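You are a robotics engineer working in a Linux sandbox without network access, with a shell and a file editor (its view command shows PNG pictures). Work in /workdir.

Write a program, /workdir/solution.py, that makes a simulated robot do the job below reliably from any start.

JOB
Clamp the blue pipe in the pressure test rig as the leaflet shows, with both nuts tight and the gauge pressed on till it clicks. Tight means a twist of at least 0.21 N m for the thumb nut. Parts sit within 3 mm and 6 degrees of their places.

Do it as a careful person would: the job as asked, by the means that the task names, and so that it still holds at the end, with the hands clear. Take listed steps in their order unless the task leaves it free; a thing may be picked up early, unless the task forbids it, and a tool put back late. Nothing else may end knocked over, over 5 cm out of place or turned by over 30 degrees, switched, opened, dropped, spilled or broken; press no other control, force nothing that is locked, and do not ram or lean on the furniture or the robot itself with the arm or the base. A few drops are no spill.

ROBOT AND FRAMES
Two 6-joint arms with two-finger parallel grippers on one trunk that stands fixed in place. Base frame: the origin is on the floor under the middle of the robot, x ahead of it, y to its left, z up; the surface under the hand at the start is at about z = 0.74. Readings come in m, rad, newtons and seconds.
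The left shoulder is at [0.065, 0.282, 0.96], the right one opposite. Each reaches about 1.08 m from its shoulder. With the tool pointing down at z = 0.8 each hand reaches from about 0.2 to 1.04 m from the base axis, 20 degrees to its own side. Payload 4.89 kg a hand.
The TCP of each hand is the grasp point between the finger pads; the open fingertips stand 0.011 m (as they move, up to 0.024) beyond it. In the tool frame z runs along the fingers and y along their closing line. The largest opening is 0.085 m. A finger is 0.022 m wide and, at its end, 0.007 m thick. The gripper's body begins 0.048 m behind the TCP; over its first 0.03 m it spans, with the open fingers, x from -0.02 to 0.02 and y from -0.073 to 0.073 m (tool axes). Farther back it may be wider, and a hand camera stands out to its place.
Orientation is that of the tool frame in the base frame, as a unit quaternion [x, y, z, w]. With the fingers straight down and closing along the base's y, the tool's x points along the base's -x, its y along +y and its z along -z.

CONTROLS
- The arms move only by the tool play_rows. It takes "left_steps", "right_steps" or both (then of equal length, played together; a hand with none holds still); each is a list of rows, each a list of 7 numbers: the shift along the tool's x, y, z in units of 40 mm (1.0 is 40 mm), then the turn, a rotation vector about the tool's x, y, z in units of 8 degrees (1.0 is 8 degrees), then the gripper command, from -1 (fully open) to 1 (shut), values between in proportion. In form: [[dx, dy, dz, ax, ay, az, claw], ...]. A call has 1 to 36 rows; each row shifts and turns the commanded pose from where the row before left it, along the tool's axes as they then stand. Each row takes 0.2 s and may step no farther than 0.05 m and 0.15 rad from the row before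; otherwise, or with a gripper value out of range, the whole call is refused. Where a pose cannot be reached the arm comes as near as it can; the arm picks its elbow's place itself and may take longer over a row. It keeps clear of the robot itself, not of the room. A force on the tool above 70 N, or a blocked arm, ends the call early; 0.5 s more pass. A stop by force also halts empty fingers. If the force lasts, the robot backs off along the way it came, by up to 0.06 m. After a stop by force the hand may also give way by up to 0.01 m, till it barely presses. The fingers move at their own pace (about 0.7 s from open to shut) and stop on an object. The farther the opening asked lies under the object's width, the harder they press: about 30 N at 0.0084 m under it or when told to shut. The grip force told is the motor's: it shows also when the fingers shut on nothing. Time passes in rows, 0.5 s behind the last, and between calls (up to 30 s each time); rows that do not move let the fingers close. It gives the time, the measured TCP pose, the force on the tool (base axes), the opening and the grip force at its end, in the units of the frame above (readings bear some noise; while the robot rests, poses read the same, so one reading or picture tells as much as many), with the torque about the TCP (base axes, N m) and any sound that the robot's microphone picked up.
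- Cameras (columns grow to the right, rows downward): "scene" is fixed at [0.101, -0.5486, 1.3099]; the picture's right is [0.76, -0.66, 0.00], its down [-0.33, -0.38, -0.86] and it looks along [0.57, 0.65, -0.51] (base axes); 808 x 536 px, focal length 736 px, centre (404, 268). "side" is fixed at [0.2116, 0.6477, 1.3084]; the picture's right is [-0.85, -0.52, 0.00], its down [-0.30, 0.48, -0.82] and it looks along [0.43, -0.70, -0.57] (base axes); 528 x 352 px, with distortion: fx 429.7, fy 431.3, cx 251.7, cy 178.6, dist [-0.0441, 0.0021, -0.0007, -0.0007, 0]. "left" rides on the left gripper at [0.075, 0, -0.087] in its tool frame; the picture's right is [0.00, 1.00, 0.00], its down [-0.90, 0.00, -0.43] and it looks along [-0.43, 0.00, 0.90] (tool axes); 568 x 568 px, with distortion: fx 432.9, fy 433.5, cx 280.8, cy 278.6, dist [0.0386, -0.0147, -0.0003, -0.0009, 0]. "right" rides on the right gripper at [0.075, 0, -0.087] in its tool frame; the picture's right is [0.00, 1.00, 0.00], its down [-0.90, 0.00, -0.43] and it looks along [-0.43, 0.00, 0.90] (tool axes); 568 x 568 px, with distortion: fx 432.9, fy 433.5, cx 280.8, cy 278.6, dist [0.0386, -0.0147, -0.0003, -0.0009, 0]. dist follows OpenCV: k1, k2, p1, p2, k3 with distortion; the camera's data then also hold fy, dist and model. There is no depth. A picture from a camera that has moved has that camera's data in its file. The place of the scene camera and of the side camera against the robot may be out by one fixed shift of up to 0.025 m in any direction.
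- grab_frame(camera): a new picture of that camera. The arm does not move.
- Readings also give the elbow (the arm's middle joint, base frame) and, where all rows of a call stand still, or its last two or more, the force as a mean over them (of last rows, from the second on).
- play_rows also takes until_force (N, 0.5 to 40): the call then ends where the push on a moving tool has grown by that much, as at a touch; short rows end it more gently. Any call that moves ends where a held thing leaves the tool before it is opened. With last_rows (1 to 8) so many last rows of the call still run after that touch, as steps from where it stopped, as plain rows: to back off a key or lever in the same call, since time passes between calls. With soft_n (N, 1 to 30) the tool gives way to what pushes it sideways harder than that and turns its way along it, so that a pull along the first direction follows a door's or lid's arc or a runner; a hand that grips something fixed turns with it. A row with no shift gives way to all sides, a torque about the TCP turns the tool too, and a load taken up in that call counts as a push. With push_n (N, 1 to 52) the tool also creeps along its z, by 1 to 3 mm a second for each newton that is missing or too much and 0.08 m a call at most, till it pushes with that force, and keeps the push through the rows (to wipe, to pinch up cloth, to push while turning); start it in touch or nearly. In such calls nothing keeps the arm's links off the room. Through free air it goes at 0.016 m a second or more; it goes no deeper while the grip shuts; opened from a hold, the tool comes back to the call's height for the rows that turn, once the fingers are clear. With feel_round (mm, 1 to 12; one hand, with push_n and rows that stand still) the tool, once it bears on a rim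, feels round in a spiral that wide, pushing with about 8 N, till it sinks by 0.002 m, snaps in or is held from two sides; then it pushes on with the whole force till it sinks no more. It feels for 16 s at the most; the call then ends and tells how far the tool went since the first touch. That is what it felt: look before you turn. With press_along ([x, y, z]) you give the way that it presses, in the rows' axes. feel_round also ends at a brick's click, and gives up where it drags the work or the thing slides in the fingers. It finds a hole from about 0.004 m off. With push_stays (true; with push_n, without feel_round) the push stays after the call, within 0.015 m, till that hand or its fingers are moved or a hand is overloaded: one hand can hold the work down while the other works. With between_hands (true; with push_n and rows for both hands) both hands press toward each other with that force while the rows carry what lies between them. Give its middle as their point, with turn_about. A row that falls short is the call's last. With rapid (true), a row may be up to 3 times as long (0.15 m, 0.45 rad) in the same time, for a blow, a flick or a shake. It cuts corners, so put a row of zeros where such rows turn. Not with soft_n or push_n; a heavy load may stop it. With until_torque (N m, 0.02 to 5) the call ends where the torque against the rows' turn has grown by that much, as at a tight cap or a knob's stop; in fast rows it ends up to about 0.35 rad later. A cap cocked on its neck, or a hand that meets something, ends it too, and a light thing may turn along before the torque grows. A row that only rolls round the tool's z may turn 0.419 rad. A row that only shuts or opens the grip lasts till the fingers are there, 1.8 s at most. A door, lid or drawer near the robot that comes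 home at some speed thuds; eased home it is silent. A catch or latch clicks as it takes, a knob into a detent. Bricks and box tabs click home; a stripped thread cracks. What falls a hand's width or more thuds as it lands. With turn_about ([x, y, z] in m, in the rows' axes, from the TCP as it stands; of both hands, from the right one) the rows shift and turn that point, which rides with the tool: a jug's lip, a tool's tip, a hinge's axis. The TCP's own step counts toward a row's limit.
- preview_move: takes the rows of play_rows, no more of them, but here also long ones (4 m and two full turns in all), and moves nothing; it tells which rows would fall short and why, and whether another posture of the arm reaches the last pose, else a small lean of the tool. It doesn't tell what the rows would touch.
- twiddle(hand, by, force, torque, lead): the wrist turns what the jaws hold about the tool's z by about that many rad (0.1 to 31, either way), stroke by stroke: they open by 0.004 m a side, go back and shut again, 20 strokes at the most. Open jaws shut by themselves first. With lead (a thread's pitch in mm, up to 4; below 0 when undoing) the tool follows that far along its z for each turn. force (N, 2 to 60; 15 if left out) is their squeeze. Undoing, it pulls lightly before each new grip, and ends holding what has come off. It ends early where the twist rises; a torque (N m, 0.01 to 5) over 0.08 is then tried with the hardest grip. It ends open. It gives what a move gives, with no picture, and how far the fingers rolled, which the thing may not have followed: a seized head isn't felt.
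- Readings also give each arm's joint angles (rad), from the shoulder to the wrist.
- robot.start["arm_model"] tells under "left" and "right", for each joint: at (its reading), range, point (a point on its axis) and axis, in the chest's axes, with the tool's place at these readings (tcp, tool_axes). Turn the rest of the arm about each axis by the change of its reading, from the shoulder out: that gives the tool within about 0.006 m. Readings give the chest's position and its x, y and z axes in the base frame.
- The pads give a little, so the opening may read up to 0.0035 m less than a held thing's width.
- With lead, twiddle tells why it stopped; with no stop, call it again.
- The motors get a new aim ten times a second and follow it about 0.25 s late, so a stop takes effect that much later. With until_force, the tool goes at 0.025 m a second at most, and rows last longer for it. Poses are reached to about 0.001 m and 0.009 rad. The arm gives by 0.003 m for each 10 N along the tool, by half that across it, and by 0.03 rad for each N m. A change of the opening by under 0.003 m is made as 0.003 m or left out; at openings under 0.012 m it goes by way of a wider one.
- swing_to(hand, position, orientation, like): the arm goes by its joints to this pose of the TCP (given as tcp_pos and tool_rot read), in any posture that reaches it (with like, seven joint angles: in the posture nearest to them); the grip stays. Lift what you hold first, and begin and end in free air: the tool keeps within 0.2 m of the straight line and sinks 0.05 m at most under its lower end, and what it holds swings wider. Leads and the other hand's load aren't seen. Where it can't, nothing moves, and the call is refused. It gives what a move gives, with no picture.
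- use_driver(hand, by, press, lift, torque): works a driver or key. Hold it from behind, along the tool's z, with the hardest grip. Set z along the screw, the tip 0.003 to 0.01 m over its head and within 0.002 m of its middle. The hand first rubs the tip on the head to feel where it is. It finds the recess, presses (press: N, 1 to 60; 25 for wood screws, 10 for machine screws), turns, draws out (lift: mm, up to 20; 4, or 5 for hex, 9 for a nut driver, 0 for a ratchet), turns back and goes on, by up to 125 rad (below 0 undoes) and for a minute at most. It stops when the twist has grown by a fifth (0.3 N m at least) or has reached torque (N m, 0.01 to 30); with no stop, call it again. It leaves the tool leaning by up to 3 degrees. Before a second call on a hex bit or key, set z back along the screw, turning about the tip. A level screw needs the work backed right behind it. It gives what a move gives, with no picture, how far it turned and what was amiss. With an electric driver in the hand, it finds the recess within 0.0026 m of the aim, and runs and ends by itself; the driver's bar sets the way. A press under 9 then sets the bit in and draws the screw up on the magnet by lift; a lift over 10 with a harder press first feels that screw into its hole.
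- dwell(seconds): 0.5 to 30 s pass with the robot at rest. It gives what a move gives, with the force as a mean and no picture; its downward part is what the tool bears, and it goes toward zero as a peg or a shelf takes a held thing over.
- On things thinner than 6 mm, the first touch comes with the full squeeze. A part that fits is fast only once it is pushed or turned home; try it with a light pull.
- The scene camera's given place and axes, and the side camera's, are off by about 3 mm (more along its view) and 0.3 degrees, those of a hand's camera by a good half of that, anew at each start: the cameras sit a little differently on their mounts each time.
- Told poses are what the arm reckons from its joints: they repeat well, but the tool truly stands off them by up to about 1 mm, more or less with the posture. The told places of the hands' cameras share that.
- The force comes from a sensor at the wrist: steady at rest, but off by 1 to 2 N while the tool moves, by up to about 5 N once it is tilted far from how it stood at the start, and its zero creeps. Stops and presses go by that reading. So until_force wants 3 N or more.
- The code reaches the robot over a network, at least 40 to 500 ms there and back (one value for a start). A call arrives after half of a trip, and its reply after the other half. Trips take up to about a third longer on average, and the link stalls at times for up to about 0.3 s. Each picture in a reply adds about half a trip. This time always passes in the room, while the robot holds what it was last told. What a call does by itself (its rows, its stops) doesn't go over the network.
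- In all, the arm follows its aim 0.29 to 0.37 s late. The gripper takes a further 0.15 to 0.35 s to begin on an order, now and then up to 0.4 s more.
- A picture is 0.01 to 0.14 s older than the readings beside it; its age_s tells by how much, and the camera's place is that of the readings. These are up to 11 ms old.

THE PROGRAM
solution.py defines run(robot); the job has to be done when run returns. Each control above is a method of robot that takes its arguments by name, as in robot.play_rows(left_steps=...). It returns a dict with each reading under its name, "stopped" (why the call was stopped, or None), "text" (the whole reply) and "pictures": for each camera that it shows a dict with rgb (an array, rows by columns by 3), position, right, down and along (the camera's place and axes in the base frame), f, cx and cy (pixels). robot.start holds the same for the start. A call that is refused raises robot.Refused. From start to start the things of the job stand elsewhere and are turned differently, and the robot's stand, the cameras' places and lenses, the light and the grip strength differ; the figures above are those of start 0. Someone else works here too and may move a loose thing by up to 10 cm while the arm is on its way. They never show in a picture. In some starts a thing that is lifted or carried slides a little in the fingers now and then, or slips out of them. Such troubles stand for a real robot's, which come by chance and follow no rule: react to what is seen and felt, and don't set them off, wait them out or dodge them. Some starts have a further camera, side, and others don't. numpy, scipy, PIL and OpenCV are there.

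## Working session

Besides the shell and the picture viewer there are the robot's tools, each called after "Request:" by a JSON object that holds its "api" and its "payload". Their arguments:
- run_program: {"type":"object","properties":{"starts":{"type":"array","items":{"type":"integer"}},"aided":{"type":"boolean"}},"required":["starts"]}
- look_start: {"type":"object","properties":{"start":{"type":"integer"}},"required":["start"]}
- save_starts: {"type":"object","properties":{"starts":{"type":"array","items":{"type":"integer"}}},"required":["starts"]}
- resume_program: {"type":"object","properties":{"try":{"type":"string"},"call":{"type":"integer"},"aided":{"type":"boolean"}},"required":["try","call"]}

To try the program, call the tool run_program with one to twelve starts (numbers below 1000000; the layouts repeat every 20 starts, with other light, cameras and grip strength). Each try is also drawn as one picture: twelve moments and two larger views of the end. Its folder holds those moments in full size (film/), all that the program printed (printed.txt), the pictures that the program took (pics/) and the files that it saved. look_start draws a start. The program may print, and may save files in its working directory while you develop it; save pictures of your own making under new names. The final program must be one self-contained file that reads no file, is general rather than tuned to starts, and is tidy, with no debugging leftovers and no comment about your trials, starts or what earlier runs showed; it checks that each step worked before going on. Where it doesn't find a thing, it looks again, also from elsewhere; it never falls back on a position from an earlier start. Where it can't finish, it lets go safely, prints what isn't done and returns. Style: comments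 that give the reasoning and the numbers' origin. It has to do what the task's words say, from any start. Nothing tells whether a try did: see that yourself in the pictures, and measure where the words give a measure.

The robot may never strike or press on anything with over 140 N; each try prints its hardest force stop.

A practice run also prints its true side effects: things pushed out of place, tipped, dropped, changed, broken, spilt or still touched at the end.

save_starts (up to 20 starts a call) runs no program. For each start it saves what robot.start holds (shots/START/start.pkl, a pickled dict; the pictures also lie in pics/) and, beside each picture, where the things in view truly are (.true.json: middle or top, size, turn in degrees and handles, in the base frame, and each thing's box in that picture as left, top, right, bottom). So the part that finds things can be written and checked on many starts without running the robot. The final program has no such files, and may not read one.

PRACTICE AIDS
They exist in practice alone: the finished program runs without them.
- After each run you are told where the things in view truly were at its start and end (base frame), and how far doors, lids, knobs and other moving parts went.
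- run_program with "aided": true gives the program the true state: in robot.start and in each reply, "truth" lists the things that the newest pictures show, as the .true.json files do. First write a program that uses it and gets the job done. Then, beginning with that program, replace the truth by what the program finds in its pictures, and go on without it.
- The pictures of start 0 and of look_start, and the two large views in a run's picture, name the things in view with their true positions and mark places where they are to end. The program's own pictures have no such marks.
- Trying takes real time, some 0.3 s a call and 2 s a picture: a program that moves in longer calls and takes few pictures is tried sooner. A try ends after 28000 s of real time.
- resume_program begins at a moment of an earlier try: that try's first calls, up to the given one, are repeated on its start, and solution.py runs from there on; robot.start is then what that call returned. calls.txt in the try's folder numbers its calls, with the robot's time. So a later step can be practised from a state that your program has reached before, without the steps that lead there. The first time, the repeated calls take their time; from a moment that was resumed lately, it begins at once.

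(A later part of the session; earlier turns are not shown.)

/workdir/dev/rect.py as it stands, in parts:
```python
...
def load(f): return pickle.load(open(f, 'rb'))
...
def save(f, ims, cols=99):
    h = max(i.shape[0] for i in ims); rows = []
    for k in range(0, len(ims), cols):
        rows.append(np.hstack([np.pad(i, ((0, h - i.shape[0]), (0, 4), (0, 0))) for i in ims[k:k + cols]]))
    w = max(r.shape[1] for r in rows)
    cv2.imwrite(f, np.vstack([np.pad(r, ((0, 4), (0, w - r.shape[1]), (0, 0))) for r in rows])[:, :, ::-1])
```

View /workdir/tmp/a.png

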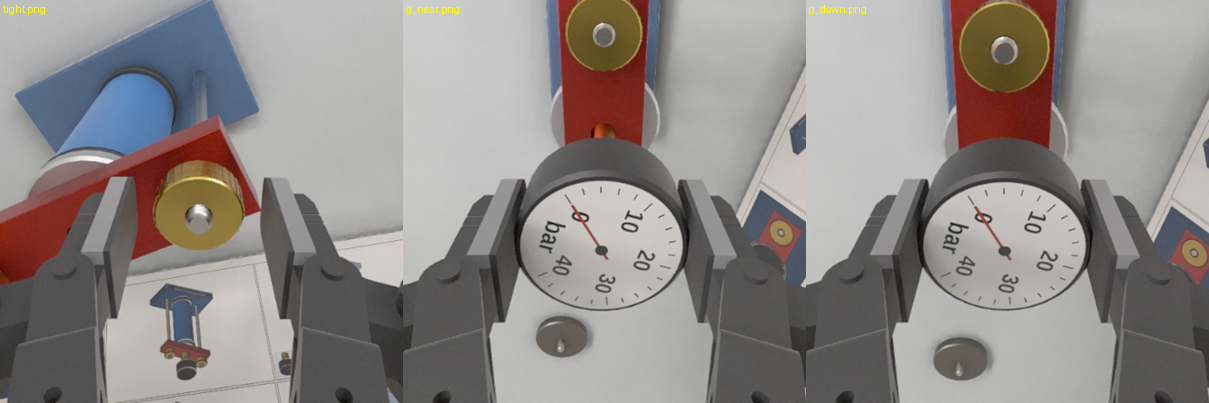

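```bash
cd /workdir; cat > tmp/m.py <<'EOF'
import sys; sys.path.insert(0,'dev')
from rect import *
from scipy.spatial.transform import Rotation as Rot
ims=[]
for s in range(20):
    d=load(f'shots/{s}/start.pkl')
    for h in ['left','right']:
        p=d['pictures'][h]; m=d['arm_model'][h]
        R=np.array(m['tool_axes']).T
        t=np.array(d[h+'_tcp_pos'])
        A=np.stack([p['right'],p['down'],p['along']],1)
        if s<8: print(s,h,(R.T@(p['position']-t)*1000).round(1),(R.T@A[:,2]).round(4),(R.T@A[:,0]).round(4),p['f'],p.get('fy'),p['cx'],p['cy'],p.get('dist'),p['rgb'].shape, np.median(p['rgb'][:300].reshape(-1,3),0))
    ims.append(cv2.resize(d['pictures']['left']['rgb'],(320,320),interpolation=cv2.INTER_AREA))
save('tmp/a.png',ims,5)
print({load(f'shots/{s}/start.pkl')['pictures']['left']['rgb'].shape for s in range(20)})
print([load(f'shots/{s}/start.pkl')['pictures']['left']['f'] for s in range(20)])
EOF
python3 tmp/m.py
```

```text
0 left [ 74.7  -0.5 -86.8] [-0.4311 -0.0018  0.9023] [-8.0e-04  1.0e+00  1.6e-03] 432.9 433.5 280.8 278.6 [ 0.0386 -0.0147 -0.0003 -0.0009  0.    ] (568, 568, 3) [133. 133. 125.]
0 right [ 74.2   0.9 -87.1] [-0.4311 -0.002   0.9023] [-8.0e-04  1.0e+00  1.9e-03] 432.9 433.5 280.8 278.6 [ 0.0386 -0.0147 -0.0003 -0.0009  0.    ] (568, 568, 3) [114. 121. 119.]
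1 left [ 74.5   0.1 -87. ] [-4.311e-01 -8.000e-04  9.023e-01] [-1.e-03  1.e+00  4.e-04] 432.9 433.5 280.8 278.6 [ 0.0386 -0.0147 -0.0003 -0.0009  0.    ] (568, 568, 3) [143. 148. 144.]
1 right [ 75.4   0.8 -86.9] [-4.311e-01 -7.000e-04  9.024e-01] [-5.e-04  1.e+00  7.e-04] 432.9 433.5 280.8 278.6 [ 0.0386 -0.0147 -0.0003 -0.0009  0.    ] (568, 568, 3) [125. 133. 133.]
2 left [ 74.8   0.5 -86.9] [-0.4309 -0.      0.9024] [-1.e-03  1.e+00 -5.e-04] 432.9 433.5 280.8 278.6 [ 0.0386 -0.0147 -0.0003 -0.0009  0.    ] (568, 568, 3) [107. 114. 111.]
2 right [ 76.3   0.1 -87.2] [-4.308e-01 -3.000e-04  9.025e-01] [-1.e-03  1.e+00 -3.e-04] 432.9 433.5 280.8 278.6 [ 0.0386 -0.0147 -0.0003 -0.0009  0.    ] (568, 568, 3) [110. 120. 118.]
3 left [ 75.4   0.7 -87.3] [-4.298e-01  3.000e-04  9.029e-01] [1.9e-03 1.0e+00 5.0e-04] 432.9 433.5 280.8 278.6 [ 0.0386 -0.0147 -0.0003 -0.0009  0.    ] (568, 568, 3) [140. 148. 144.]
3 right [ 75.7  -0.3 -87.1] [-4.300e-01  6.000e-04  9.029e-01] [1.7e-03 1.0e+00 2.0e-04] 432.9 433.5 280.8 278.6 [ 0.0386 -0.0147 -0.0003 -0.0009  0.    ] (568, 568, 3) [107. 113. 108.]
4 left [ 74.8   0.4 -87.2] [-4.309e-01 -9.000e-04  9.023e-01] [-9.e-04  1.e+00  6.e-04] 432.9 433.5 280.8 278.6 [ 0.0386 -0.0147 -0.0003 -0.0009  0.    ] (568, 568, 3) [171. 171. 166.]
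4 right [ 75.6   0.6 -87. ] [-4.310e-01 -9.000e-04  9.023e-01] [-7.e-04  1.e+00  7.e-04] 432.9 433.5 280.8 278.6 [ 0.0386 -0.0147 -0.0003 -0.0009  0.    ] (568, 568, 3) [166. 166. 162.]
5 left [ 75.8   0.3 -87. ] [-4.301e-01  8.000e-04  9.028e-01] [ 2.e-04  1.e+00 -8.e-04] 432.9 433.5 280.8 278.6 [ 0.0386 -0.0147 -0.0003 -0.0009  0.    ] (568, 568, 3) [103. 109. 112.]
5 right [ 75.2  -1.  -87. ] [-4.302e-01  8.000e-04  9.026e-01] [ 3.e-04  1.e+00 -8.e-04] 432.9 433.5 280.8 278.6 [ 0.0386 -0.0147 -0.0003 -0.0009  0.    ] (568, 568, 3) [103. 112. 118.]
6 left [ 75.7   0.3 -86.8] [-0.4299 -0.0019  0.9029] [-5.0e-04  1.0e+00  1.8e-03] 432.9 433.5 280.8 278.6 [ 0.0386 -0.0147 -0.0003 -0.0009  0.    ] (568, 568, 3) [104. 115. 121.]
6 right [ 75.   -0.6 -87.1] [-0.4302 -0.0013  0.9026] [0.     1.     0.0014] 432.9 433.5 280.8 278.6 [ 0.0386 -0.0147 -0.0003 -0.0009  0.    ] (568, 568, 3) [111. 123. 126.]
7 left [ 74.2   0.2 -87. ] [-4.299e-01  5.000e-04  9.029e-01] [-1.e-04  1.e+00 -6.e-04] 432.9 433.5 280.8 278.6 [ 0.0386 -0.0147 -0.0003 -0.0009  0.    ] (568, 568, 3) [135. 144. 143.]
7 right [ 75.6   0.7 -87. ] [-4.303e-01  7.000e-04  9.027e-01] [-2.e-04  1.e+00 -7.e-04] 432.9 433.5 280.8 278.6 [ 0.0386 -0.0147 -0.0003 -0.0009  0.    ] (568, 568, 3) [123. 129. 127.]
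{(568, 568, 3)}
[432.9, 432.9, 432.9, 432.9, 432.9, 432.9, 432.9, 432.9, 432.9, 432.9, 432.9, 432.9, 432.9, 432.9, 432.9, 432.9, 432.9, 432.9, 432.9, 432.9]
```

View /workdir/tmp/a.png

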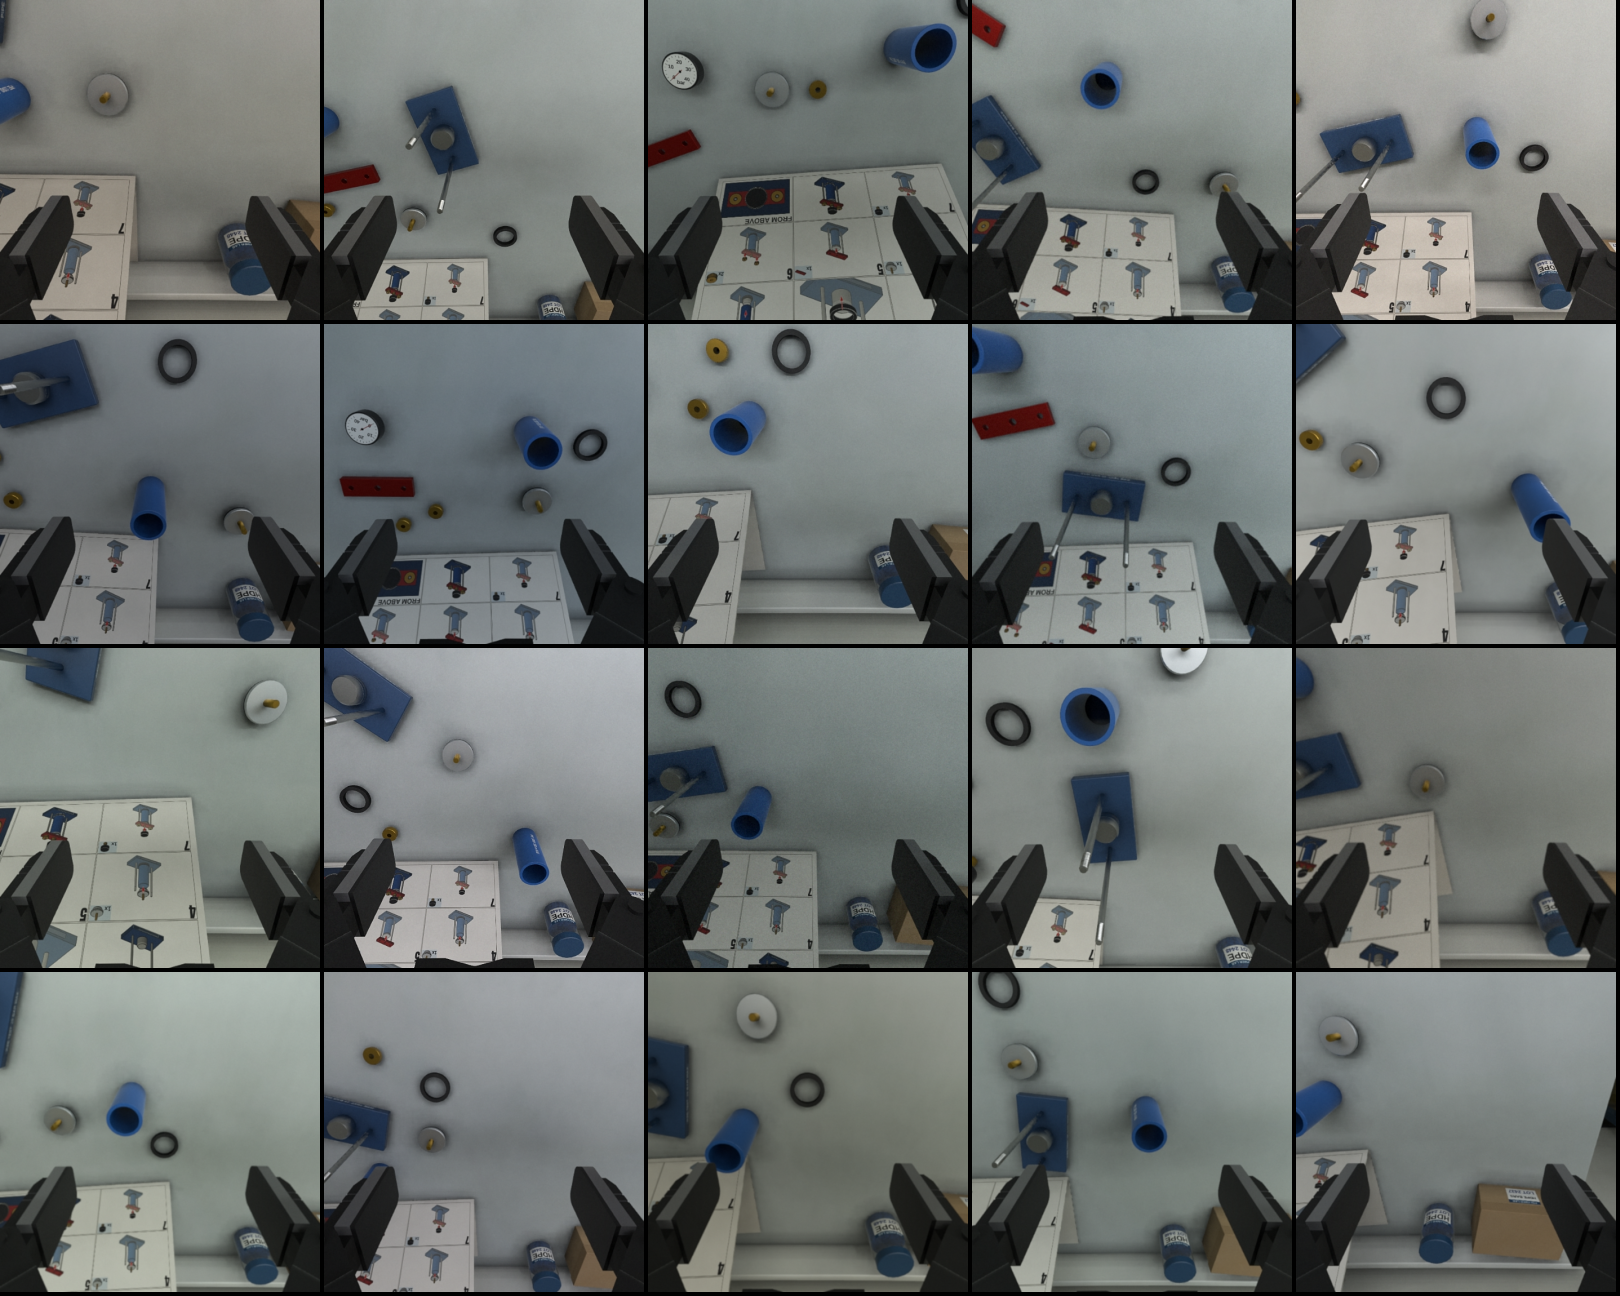

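```bash
cd /workdir && ls . dev runs && cat dev/lib1.py && cat dev/e9.py && cat dev/rect.py dev/mont.py
```

```text
.:
dev
pics
runs
shots
solution.py
start0
tmp

dev:
e1.py
e2.py
e3.py
e4.py
e5.py
e6.py
e7.py
e8.py
e9.py
lib0.py
lib1.py
mont.py
rect.py

runs:
002_start3
003_start0
004_start4
005_start4
006_start4
007_start4
008_start4
009_start4
010_start4
011_start4
import numpy as np, cv2, pickle, time
from scipy.spatial.transform import Rotation as Rot

DOWN = np.diag([-1.0, 1.0, -1.0])
CAM_POS = np.array([0.075, 0, -0.087])
CAM_AX = np.array([[0, 1, 0], [-0.9022, 0, -0.4314], [-0.4314, 0, 0.9022]]).T

def rz(a): return Rot.from_rotvec([0, 0, a]).as_matrix()
def ry(a): return Rot.from_rotvec([0, a, 0]).as_matrix()
def down(yaw): return rz(np.radians(yaw)) @ DOWN

class H:
    def __init__(s, robot, h):
        s.r = robot; s.h = h; s.last = robot.start
        w = robot.start[h + '_grip_width']
        s.g = -1.0 if w > 0.084 else (1.0 if robot.start[h + '_finger_force'] > 10 else 1 - 2 * w / 0.085)
        s.p, s.R = s.pose()
    def pose(s):
        return np.array(s.last[s.h + '_tcp_pos']), Rot.from_quat(s.last[s.h + '_tool_rot']).as_matrix()
    def report(s, tag):
        h = s.h; q, Q = s.pose()
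        extra = [l for l in s.last['text'].split('\n') if not l.startswith(('t:', 'left_', 'right_', 'chest', 'left joints', 'right joints'))]
        print(tag, q.round(4), 'err', ((q - s.p) * 1000).round(1), np.degrees(Rot.from_matrix(Q @ s.R.T).as_rotvec()).round(1), 'F', s.last[h + '_force'], 'T', s.last[h + '_wrist_torque'], 'w', s.last[h + '_grip_width'], s.last[h + '_finger_force'], 't', s.last['t'], *extra)
    def mv(s, p1, R1=None, step=0.045, tag='mv', extra=0, **kw):
        p1 = np.array(p1, float); R1 = s.R if R1 is None else R1
        rv = Rot.from_matrix(s.R.T @ R1).as_rotvec()
        n = max(1, int(np.ceil(max(np.linalg.norm(p1 - s.p) / step, np.linalg.norm(rv) / 0.14))))
        rows = []
        for i in range(n):
            Ri = s.R @ Rot.from_rotvec(rv * i / n).as_matrix()
            rows.append([float(x) for x in list(Ri.T @ (p1 - s.p) / n / 0.04) + list(np.degrees(rv / n) / 8) + [s.g]])
        rows += [[0] * 6 + [s.g]] * extra
        s.last = s.r.play_rows(**{s.h + '_steps': rows}, **kw)
        s.p, s.R = p1, R1
        s.report(tag)
        if s.last['stopped'] or 'push_n' in kw or 'soft_n' in kw: s.p, s.R = s.pose()
        return s.last['stopped']
    def grip(s, w):
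        s.g = float(np.clip(1 - 2 * w / 0.085, -1, 1))
        s.last = s.r.play_rows(**{s.h + '_steps': [[0] * 6 + [s.g]]})
        s.report(f'grip {w}')
    def snap(s, name, cam=None):
        cam = cam or s.h
        r = s.r.grab_frame(camera=cam)
        p = r['pictures'][cam]
        cv2.imwrite(f'{name}.png', p['rgb'][:, :, ::-1])
        pickle.dump(dict(pic=p, truth=r.get('truth'), last={k: v for k, v in s.last.items() if k != 'pictures'}), open(f'{name}.pkl', 'wb'))
        return r
    def truth(s, name, tag=''):
        for t in s.r.grab_frame(camera=s.h).get('truth', []):
            if t['name'] == name: print('   truth', tag, t['name'], t['centre'], t['yaw'], t['tilt'], t['foot_top_z'], t['size'])
    def view(s, target, dist, yaw, pitch):
        R = rz(np.radians(yaw)) @ ry(-np.radians(pitch)) @ DOWN
        c = np.array(target) - dist * (R @ CAM_AX[:, 2])
        return c - R @ CAM_POS, R

def run(robot):
    L = H(robot, 'left'); R = H(robot, 'right')
    base = [0.631, 0.023]; yaw = 103
    def tw(**kw):
        R.last = robot.twiddle(hand='right', **kw); R.report('twiddle ' + str(kw)); R.p, R.R = R.pose(); R.g = 1 - 2 * R.last['right_grip_width'] / 0.085
    def tr():
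        for t in robot.grab_frame(camera='scene')['truth']:
            if t['centre'][2] > 0.8 and t['name'] != 'leaflet': print('   truth', t['name'], t['centre'], t['yaw'], t['tilt'], t['foot_top_z'])
    R.mv(R.p + [0, 0, 0.05])
    nut = [0.764, -0.408]
    u = np.array([np.cos(np.radians(yaw)), np.sin(np.radians(yaw))])
    rodA = list(base + 0.047 * u); rodB = list(base - 0.047 * u)
    R.mv(nut + [0.99], DOWN); R.mv(nut + [0.80]); R.mv(nut + [0.7685], step=0.01); R.grip(0)
    R.mv(nut + [0.99]); R.mv(rodB + [0.99], DOWN); R.mv(rodB + [0.958], step=0.01)
    R.mv(rodB + [0.93], step=0.002, until_force=5)
    tot = 0
    for i in range(4):
        tw(by=20, force=15, torque=0.07, lead=1.25); tr()
        if R.last['stopped']: break
    R.grip(0)
    for i in range(14):
        R.mv(R.p, R.R @ rz(0.08), extra=3)
        if abs(R.last['right_wrist_torque'][2]) > 0.3: break
    tr()
    R.grip(0.045); R.mv(rodB + [0.99], DOWN); R.mv(rodA + [0.99]); R.mv(rodA + [0.929], step=0.01)
    tw(by=6, force=15, torque=0.3, lead=1.25); tr(); R.snap('tight')
    R.grip(0)
    for i in range(6):
        R.mv(R.p, R.R @ rz(0.01), extra=3)
        if abs(R.last['right_wrist_torque'][2]) > 0.33: break
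    tr()
    R.grip(0.07); R.mv(rodA + [0.99], DOWN)
    g = [0.668, -0.179]
    R.mv(g + [0.99]); R.mv(g + [0.84]); R.mv(g + [0.789], step=0.01); R.grip(0)
    R.mv(g + [1.0]); R.mv(base + [1.0], down(yaw - 180)); R.mv(base + [0.975], step=0.01); R.snap('g_near')
    R.mv(base + [0.94], step=0.002, until_force=4); tr()
    for i in range(16):
        R.mv(R.p - [0, 0, 0.001], extra=2)
        if R.last['right_force'][2] > 35: break
    tr(); R.snap('g_down')
import numpy as np, cv2, pickle
def load(f): return pickle.load(open(f, 'rb'))
def proj(p, X):
    X = np.asarray(X, float); sh = X.shape[:-1]
    d = X.reshape(-1, 3) - p['position']
    z = d @ p['along']; x = d @ p['right'] / z; y = d @ p['down'] / z
    k1, k2, p1, p2, k3 = p.get('dist', [0] * 5)
    r2 = x * x + y * y; g = 1 + k1 * r2 + k2 * r2 * r2
    xd = x * g + 2 * p1 * x * y + p2 * (r2 + 2 * x * x); yd = y * g + p1 * (r2 + 2 * y * y) + 2 * p2 * x * y
    return np.stack([p['cx'] + p['f'] * xd, p['cy'] + p.get('fy', p['f']) * yd], -1).reshape(*sh, 2)
def rect(p, o, ex, ey, xr, yr, s, grid=10, gamma=0.6, off=0.0):
    xs = np.arange(xr[0], xr[1], 1 / s); ys = np.arange(yr[1], yr[0], -1 / s)
    X = np.array(o) + (xs[None, :, None] * np.array(ex) + ys[:, None, None] * np.array(ey)) / 1000
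    uv = (proj(p, X) + off).astype(np.float32)
    im = cv2.remap(p['rgb'], uv[..., 0], uv[..., 1], cv2.INTER_CUBIC)
    im = (255 * (im / 255.) ** gamma).astype(np.uint8).copy()
    ov = im.copy()
    for x in range(int(np.ceil(xr[0] / grid)) * grid, int(xr[1]), grid):
        u = int(round((x - xr[0]) * s)); cv2.line(ov, (u, 0), (u, im.shape[0]), (0, 255, 0), 1); cv2.putText(im, str(x), (u + 1, 10), 0, 0.35, (255, 0, 255))
    for y in range(int(np.ceil(yr[0] / grid)) * grid, int(yr[1]), grid):
        v = int(round((yr[1] - y) * s)); cv2.line(ov, (0, v), (im.shape[1], v), (0, 255, 0), 1); cv2.putText(im, str(y), (0, v - 1), 0, 0.35, (255, 0, 255))
    return cv2.addWeighted(im, 0.7, ov, 0.3, 0)
def save(f, ims, cols=99):
    h = max(i.shape[0] for i in ims); rows = []
    for k in range(0, len(ims), cols):
        rows.append(np.hstack([np.pad(i, ((0, h - i.shape[0]), (0, 4), (0, 0))) for i in ims[k:k + cols]]))
    w = max(r.shape[1] for r in rows)
    cv2.imwrite(f, np.vstack([np.pad(r, ((0, 4), (0, w - r.shape[1]), (0, 0))) for r in rows])[:, :, ::-1])
import sys, numpy as np
from PIL import Image, ImageDraw
# usage: mont.py out cols scale crop(l,t,r,b or -) gamma files...
out, cols, scale, crop, gamma = sys.argv[1], int(sys.argv[2]), float(sys.argv[3]), sys.argv[4], float(sys.argv[5])
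fs = sys.argv[6:]
ims = []
for f in fs:
    im = Image.open(f).convert('RGB')
    if crop != '-': im = im.crop(tuple(map(int, crop.split(','))))
    im = Image.fromarray((255 * (np.asarray(im) / 255.) ** gamma).astype('uint8'))
    im = im.resize((int(im.width * scale), int(im.height * scale)), Image.BICUBIC)
    ImageDraw.Draw(im).text((3, 3), f.split('/')[-1], fill=(255, 255, 0))
    ims.append(im)
w = max(i.width for i in ims); h = max(i.height for i in ims)
W = Image.new('RGB', (w * cols, h * ((len(ims) + cols - 1) // cols)))
for i, im in enumerate(ims): W.paste(im, ((i % cols) * w, (i // cols) * h))
W.save(out)
```

```bash
cd /workdir && cat dev/e7.py dev/e8.py; cat shots/0/pics/000_scene.true.json | head -80; cat runs/011_start4/calls.txt | tail -20
```

```text
def run(robot):
    L = H(robot, 'left'); R = H(robot, 'right')
    base = [0.631, 0.023]; yaw = 103; plug = [0.427, 0.235]; bar = [0.52, -0.321]
    L.mv(plug + [0.99], DOWN); L.truth('end plug'); L.mv(plug + [0.85]); L.truth('end plug'); L.mv(plug + [0.7935], step=0.01); L.grip(0)
    L.mv(plug + [1.0]); L.mv(base + [1.0], down(yaw - 140)); L.mv(base + [0.94], step=0.02); L.snap('plug_near')
    L.mv(base + [0.91], step=0.003, until_force=10); L.truth('end plug'); L.grip(0.03)
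    L.mv(base + [0.99]); L.snap('plug_done'); L.truth('end plug')
    L.mv([0.5, 0.5, 1.08], DOWN)
    R.grip(0.056); R.mv(bar + [0.99], down(139 - 180)); R.mv(bar + [0.80]); R.mv(bar + [0.766], step=0.01); R.grip(0)
    R.mv(bar + [0.99]); R.mv(base + [0.99], down(yaw - 180)); R.mv(base + [0.95], step=0.02); R.snap('bar_near'); R.truth('clamp bar')
    R.mv(base + [0.91], step=0.003, until_force=8); R.snap('bar_down'); R.truth('clamp bar')
    R.grip(0.05); R.mv(base + [0.99]); R.snap('bar_done')
    nut = [0.545, -0.097]
    rod = list(np.array(base) + 0.047 * np.array([np.cos(np.radians(yaw)), np.sin(np.radians(yaw))]))
    R.mv(nut + [0.99], DOWN); R.mv(nut + [0.80]); R.mv(nut + [0.7685], step=0.01); R.grip(0)
    R.mv(nut + [0.99]); R.mv(rod + [0.99], down(yaw - 180)); R.mv(rod + [0.958], step=0.01); R.snap('nut_near'); R.truth('thumb nut')
    R.mv(rod + [0.93], step=0.002, until_force=5); R.snap('nut_down'); R.truth('thumb nut')

def run(robot):
    L = H(robot, 'left'); R = H(robot, 'right')
    base = [0.631, 0.023]; yaw = 103; plug = [0.447, 0.299]; bar = [0.52, -0.321]
    L.mv(plug + [0.85], DOWN); L.mv(plug + [0.7935], step=0.01); L.grip(0)
    L.mv(plug + [1.0]); L.mv(base + [1.0], down(yaw - 140)); L.mv(base + [0.94], step=0.02); L.snap('plug_near')
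    L.mv(base + [0.91], step=0.003, until_force=10); L.truth('end plug'); L.grip(0.03)
    L.mv(base + [0.99]); L.snap('plug_done'); L.truth('end plug')
    L.mv([0.5, 0.5, 1.08], DOWN)
    R.grip(0.056); R.mv(bar + [0.99], down(139 - 180)); R.mv(bar + [0.80]); R.mv(bar + [0.766], step=0.01); R.grip(0)
    R.mv(bar + [0.99]); R.mv(base + [0.99], down(yaw - 180)); R.mv(base + [0.95], step=0.02); R.snap('bar_near'); R.truth('clamp bar')
    R.mv(base + [0.91], step=0.003, until_force=8); R.snap('bar_down'); R.truth('clamp bar')
    R.grip(0.05); R.mv(base + [0.99]); R.snap('bar_done')
    nut = [0.545, -0.097]
    rod = list(np.array(base) + 0.047 * np.array([np.cos(np.radians(yaw)), np.sin(np.radians(yaw))]))
    R.mv(nut + [0.99], DOWN); R.mv(nut + [0.80]); R.mv(nut + [0.7685], step=0.01); R.grip(0)
    R.mv(nut + [0.99]); R.mv(rod + [0.99], down(yaw - 180)); R.mv(rod + [0.958], step=0.01); R.snap('nut_near'); R.truth('thumb nut')
    R.mv(rod + [0.93], step=0.002, until_force=5); R.snap('nut_down'); R.truth('thumb nut')
    for i in range(3):
        R.last = robot.twiddle(hand='right', by=20, force=15, torque=0.07, lead=1.25); R.report('twiddle'); print({k: v for k, v in R.last.items() if not k.startswith(('left_', 'right_', 'text', 'truth', 'chest'))})
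        R.truth('thumb nut'); R.truth('clamp bar'); R.truth('pipe test base'); R.snap(f'tw{i}')
{"time_s": 0.0, "things": [{"name": "pipe test base", "centre": [0.544, 0.098, 0.83], "size": [0.15, 0.084, 0.18], "yaw": 160.0, "tilt": 0, "foot_top_z": [0.74, 0.92], "box": [256, 221, 385, 382]}, {"name": "seal ring", "centre": [0.486, 0.263, 0.745], "size": [0.054, 0.054, 0.01], "yaw": 151.0, "tilt": 0, "foot_top_z": [0.74, 0.75], "box": [197, 299, 237, 326]}, {"name": "water pipe", "centre": [0.695, 0.104, 0.795], "size": [0.05, 0.05, 0.11], "yaw": -138.0, "tilt": 0, "foot_top_z": [0.74, 0.85], "box": [386, 231, 423, 317]}, {"name": "end plug", "centre": [0.688, 0.241, 0.766], "size": [0.054, 0.054, 0.052], "yaw": -34.0, "tilt": 0, "foot_top_z": [0.74, 0.792], "box": [324, 241, 359, 278]}, {"name": "clamp bar", "centre": [0.721, -0.089, 0.746], "size": [0.128, 0.036, 0.012], "yaw": 105.0, "tilt": 0, "foot_top_z": [0.74, 0.752], "box": [469, 332, 573, 388]}, {"name": "thumb nut", "centre": [0.417, -0.093, 0.747], "size": [0.028, 0.028, 0.015], "yaw": 143.0, "tilt": 0, "foot_top_z": [0.74, 0.755], "box": [313, 463, 342, 491]}, {"name": "thumb nut", "centre": [0.638, -0.109, 0.747], "size": [0.028, 0.028, 0.015], "yaw": 129.0, "tilt": 0, "foot_top_z": [0.74, 0.755], "box": [475, 382, 499, 404]}, {"name": "pressure gauge", "centre": [0.768, -0.223, 0.765], "size": [0.05, 0.05, 0.05], "yaw": 143.0, "tilt": 0, "foot_top_z": [0.74, 0.79], "box": [613, 353, 660, 404]}, {"name": "gauge holder", "centre": [0.66, -0.26, 0.751], "size": [0.06, 0.06, 0.022], "yaw": -90.0, "tilt": 0, "foot_top_z": [0.74, 0.762], "box": [575, 433, 633, 479]}, {"name": "pellet jar", "centre": [0.95, 0.45, 0.787], "size": [0.066, 0.064, 0.095], "yaw": -89.0, "tilt": 0, "foot_top_z": [0.74, 0.835], "box": [367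, 133, 402, 192]}, {"name": "leaflet", "centre": [0.914, 0.06, 0.873], "size": [0.42, 0.193, 0.265], "yaw": -91.0, "tilt": 0, "foot_top_z": [0.74, 1.005], "box": [396, 64, 684, 354]}, {"name": "retain box", "centre": [0.93, 0.61, 0.777], "size": [0.17, 0.11, 0.075], "yaw": -96.0, "tilt": 0, "foot_top_z": [0.74, 0.815], "box": [281, 112, 371, 183]}]}140 568.4 s play_rows
141 568.8 s grab_frame
142 570.6 s play_rows
143 572.3 s play_rows
144 574.0 s play_rows
145 575.7 s play_rows
146 577.4 s play_rows
147 579.0 s play_rows
148 580.7 s play_rows
149 582.4 s play_rows
150 584.0 s play_rows
151 585.7 s play_rows
152 587.4 s play_rows
153 589.0 s play_rows
154 590.7 s play_rows
155 592.4 s play_rows
156 594.1 s play_rows
157 595.7 s play_rows
158 596.1 s grab_frame
159 596.7 s grab_frame
```

```bash
cd /workdir && tail -45 runs/011_start4/printed.txt | cut -c1-330; ls runs/011_start4 runs/010_start4 runs/004_start4
```

```text
   truth water pipe [0.632, 0.023, 0.823] 40.0 0 [0.768, 0.878]
   truth end plug [0.632, 0.024, 0.89] -122.0 0 [0.864, 0.917]
   truth clamp bar [0.631, 0.023, 0.894] 103.0 0 [0.888, 0.9]
   truth thumb nut [0.621, 0.069, 0.908] 60.0 0 [0.9, 0.915]
   truth thumb nut [0.641, -0.023, 0.907] 84.0 0 [0.9, 0.915]
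grip 0.07 [0.6205 0.0693 0.9284] err [-0.1  0.1  0. ] [ 0.   0.1 -0. ] F [0.3, -0.7, -0.5] T [0.09, 0.05, 0.0] w 0.0707 0.1 t 547.8
mv [0.6201 0.0691 0.9893] err [-0.3  0.3 -0.7] [ 0.  -0.1 -0.2] F [-0.4, -1.1, -0.4] T [0.15, -0.06, -0.01] w 0.0707 0.1 t 549.3
mv [ 0.6669 -0.179   0.9901] err [-1.1  0.   0.1] [ 0.1 -0.1 -0.2] F [0.1, -0.8, -0.5] T [0.09, 0.01, -0.01] w 0.0707 0.0 t 551.5
mv [ 0.6672 -0.1792  0.8397] err [-0.8 -0.2 -0.3] [ 0.   0.  -0.2] F [0.2, -0.3, -0.1] T [0.05, 0.01, 0.01] w 0.0707 0.0 t 553.4
mv [ 0.6667 -0.1793  0.7891] err [-1.3 -0.3  0.1] [ 0.   0.  -0.2] F [-0.1, -0.7, -0.6] T [0.1, -0.03, 0.0] w 0.0707 0.1 t 555.6
grip 0 [ 0.6667 -0.1793  0.7892] err [-1.3 -0.3  0.2] [ 0.  -0.1 -0.2] F [0.3, -0.3, -0.5] T [0.05, 0.01, 0.01] w 0.0496 26.5 t 558.2
mv [ 0.6666 -0.1793  0.9999] err [-1.4 -0.3 -0.1] [ 0.   0.  -0.2] F [0.3, -1.1, -1.7] T [0.15, 0.04, -0.01] w 0.0496 25.9 t 560.3
mv [0.6304 0.0229 1.    ] err [-0.6 -0.1  0. ] [-0.1  0.1  0.1] F [0.2, -1.1, -0.9] T [0.15, 0.02, 0.01] w 0.0496 25.6 t 563.5
mv [0.6306 0.023  0.9756] err [-0.4  0.   0.6] [-0.1  0.1  0.1] F [-0.4, -0.6, -1.8] T [0.07, -0.06, 0.01] w 0.0496 25.4 t 565.2
mv [0.631  0.0236 0.9626] err [ 0.   0.6 22.6] [ 0.3 -0.1  0.1] F [0.3, 0.0, -1.4] T [0.11, -0.06, 0.0] w 0.0496 25.8 t 568.4 stopped in row 9 (right hand): the force on the tool changed by as much as was asked; the commanded pose now lies on the row's line, as far along as the tool got
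   truth pipe test base [0.631, 0.023, 0.83] 103.0 0 [0.74, 0.92]
   truth water pipe [0.632, 0.023, 0.823] 40.0 0 [0.768, 0.878]
   truth end plug [0.632, 0.024, 0.89] -122.0 0 [0.864, 0.917]
   truth clamp bar [0.631, 0.023, 0.894] 103.0 0 [0.888, 0.9]
   truth thumb nut [0.621, 0.069, 0.908] 60.0 0 [0.9, 0.915]
   truth thumb nut [0.641, -0.023, 0.907] 84.0 0 [0.9, 0.915]
   truth pressure gauge [0.631, 0.023, 0.939] -95.0 0 [0.914, 0.964]
mv [0.631  0.0233 0.9628] err [ 0.  -0.3  1.2] [0.2 0.  0. ] F [0.8, 2.2, -1.3] T [0.15, -0.08, 0.0] w 0.0496 25.5 t 570.6
mv [0.6311 0.0234 0.9618] err [ 0.1 -0.2  1.2] [ 0.2 -0.1 -0. ] F [0.8, 3.2, 0.4] T [0.21, -0.03, 0.01] w 0.0496 25.3 t 572.3
mv [0.6311 0.0231 0.9614] err [ 0.1 -0.5  1.8] [ 0.2 -0.1 -0. ] F [0.9, 3.0, -0.1] T [0.15, -0.01, 0.0] w 0.0496 25.6 t 574.0
mv [0.6313 0.0233 0.9607] err [ 0.3 -0.3  2.1] [0.2 0.  0. ] F [0.6, 3.1, 0.2] T [0.18, -0.01, 0.02] w 0.0496 25.9 t 575.7
mv [0.6314 0.0232 0.9586] err [ 0.4 -0.4  1. ] [0.2 0.  0. ] F [0.0, 2.5, -0.6] T [0.25, -0.13, 0.0] w 0.0496 25.8 t 577.4
mv [0.6311 0.0232 0.9573] err [ 0.1 -0.4  0.7] [ 0.1 -0.2 -0. ] F [1.3, 2.5, -1.4] T [0.19, -0.07, 0.0] w 0.0496 25.5 t 579.0
mv [0.6307 0.0231 0.9565] err [-0.3 -0.5  0.9] [ 0.2 -0.1 -0. ] F [1.1, 2.9, -0.8] T [0.17, -0.08, 0.0] w 0.0496 25.5 t 580.7
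mv [0.6308 0.0234 0.9553] err [-0.2 -0.2  0.7] [0. 0. 0.] F [0.5, -0.1, -1.1] T [0.2, 0.01, 0.01] w 0.0496 25.3 t 582.4
mv [0.6308 0.0233 0.9553] err [-0.2 -0.3  1.7] [0.2 0.  0. ] F [1.1, 2.0, -1.3] T [0.24, 0.0, 0.01] w 0.0496 26.1 t 584.0
mv [0.6308 0.0231 0.9546] err [-0.2 -0.5  2. ] [ 0.2 -0.1 -0. ] F [1.1, 2.5, -0.2] T [0.29, -0.01, 0.01] w 0.0496 26.0 t 585.7
mv [0.6313 0.0233 0.952 ] err [ 0.3 -0.3  0.4] [0. 0. 0.] F [-0.1, 0.3, -1.0] T [0.13, -0.1, 0.01] w 0.0496 25.8 t 587.4
mv [0.6312 0.0232 0.952 ] err [ 0.2 -0.4  1.4] [ 0.3 -0.1  0. ] F [0.2, 2.1, -0.6] T [0.22, -0.11, 0.01] w 0.0496 25.4 t 589.0
mv [0.6312 0.0231 0.9511] err [ 0.2 -0.5  1.5] [ 0.2 -0.1 -0. ] F [0.3, 2.6, 0.0] T [0.23, -0.11, 0.01] w 0.0496 25.3 t 590.7
mv [0.6309 0.0232 0.9509] err [-0.1 -0.4  2.3] [ 0.1 -0.2 -0. ] F [1.6, 2.5, 1.2] T [0.13, -0.18, 0.02] w 0.0496 25.8 t 592.4
mv [0.6311 0.0232 0.9507] err [ 0.1 -0.4  3.1] [ 0.1 -0.2 -0. ] F [0.1, 2.5, 3.3] T [0.12, -0.08, 0.02] w 0.0496 25.8 t 594.1
mv [0.6312 0.0232 0.9506] err [ 0.2 -0.4  4. ] [-0.1 -0.1 -0. ] F [-0.6, 2.6, 6.0] T [0.08, -0.08, 0.02] w 0.0496 25.9 t 595.7
   truth pipe test base [0.631, 0.023, 0.83] 103.0 0 [0.74, 0.92]
   truth water pipe [0.632, 0.023, 0.823] 40.0 0 [0.768, 0.878]
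   truth end plug [0.632, 0.023, 0.89] -122.0 0 [0.864, 0.917]
   truth clamp bar [0.631, 0.022, 0.894] 103.0 0 [0.888, 0.9]
   truth thumb nut [0.621, 0.069, 0.908] 60.0 0 [0.9, 0.915]
   truth thumb nut [0.641, -0.023, 0.907] 84.0 0 [0.9, 0.915]
   truth pressure gauge [0.632, 0.023, 0.926] -95.0 1 [0.901, 0.952]
runs/004_start4:
bar_0.pkl
bar_0.png
bar_30.pkl
bar_30.png
bar_top.pkl
bar_top.png
base_0.pkl
base_0.png
base_30.pkl
base_30.png
base_30b.pkl
base_30b.png
base_top.pkl
base_top.png
calls.txt
film
film.png
gauge_0.pkl
gauge_0.png
gauge_30.pkl
gauge_30.png
gauge_top.pkl
gauge_top.png
nut_0.pkl
nut_0.png
nut_30.pkl
nut_30.png
nut_top.pkl
nut_top.png
pics
pipe_0.pkl
pipe_0.png
pipe_top.pkl
pipe_top.png
plug_0.pkl
plug_0.png
plug_30.pkl
plug_30.png
plug_top.pkl
plug_top.png
printed.txt
ring_0.pkl
ring_0.png
ring_30.pkl
ring_30.png
ring_top.pkl
ring_top.png
solution.py

runs/010_start4:
bar_done.pkl
bar_done.png
bar_down.pkl
bar_down.png
bar_near.pkl
bar_near.png
calls.txt
film
film.png
nut_down.pkl
nut_down.png
nut_near.pkl
nut_near.png
pics
plug_done.pkl
plug_done.png
plug_near.pkl
plug_near.png
printed.txt
solution.py
tw0.pkl
tw0.png
tw1.pkl
tw1.png
tw2.pkl
tw2.png

runs/011_start4:
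calls.txt
film
film.png
g_down.pkl
g_down.png
g_near.pkl
g_near.png
pics
printed.txt
solution.py
tight.pkl
tight.png
```

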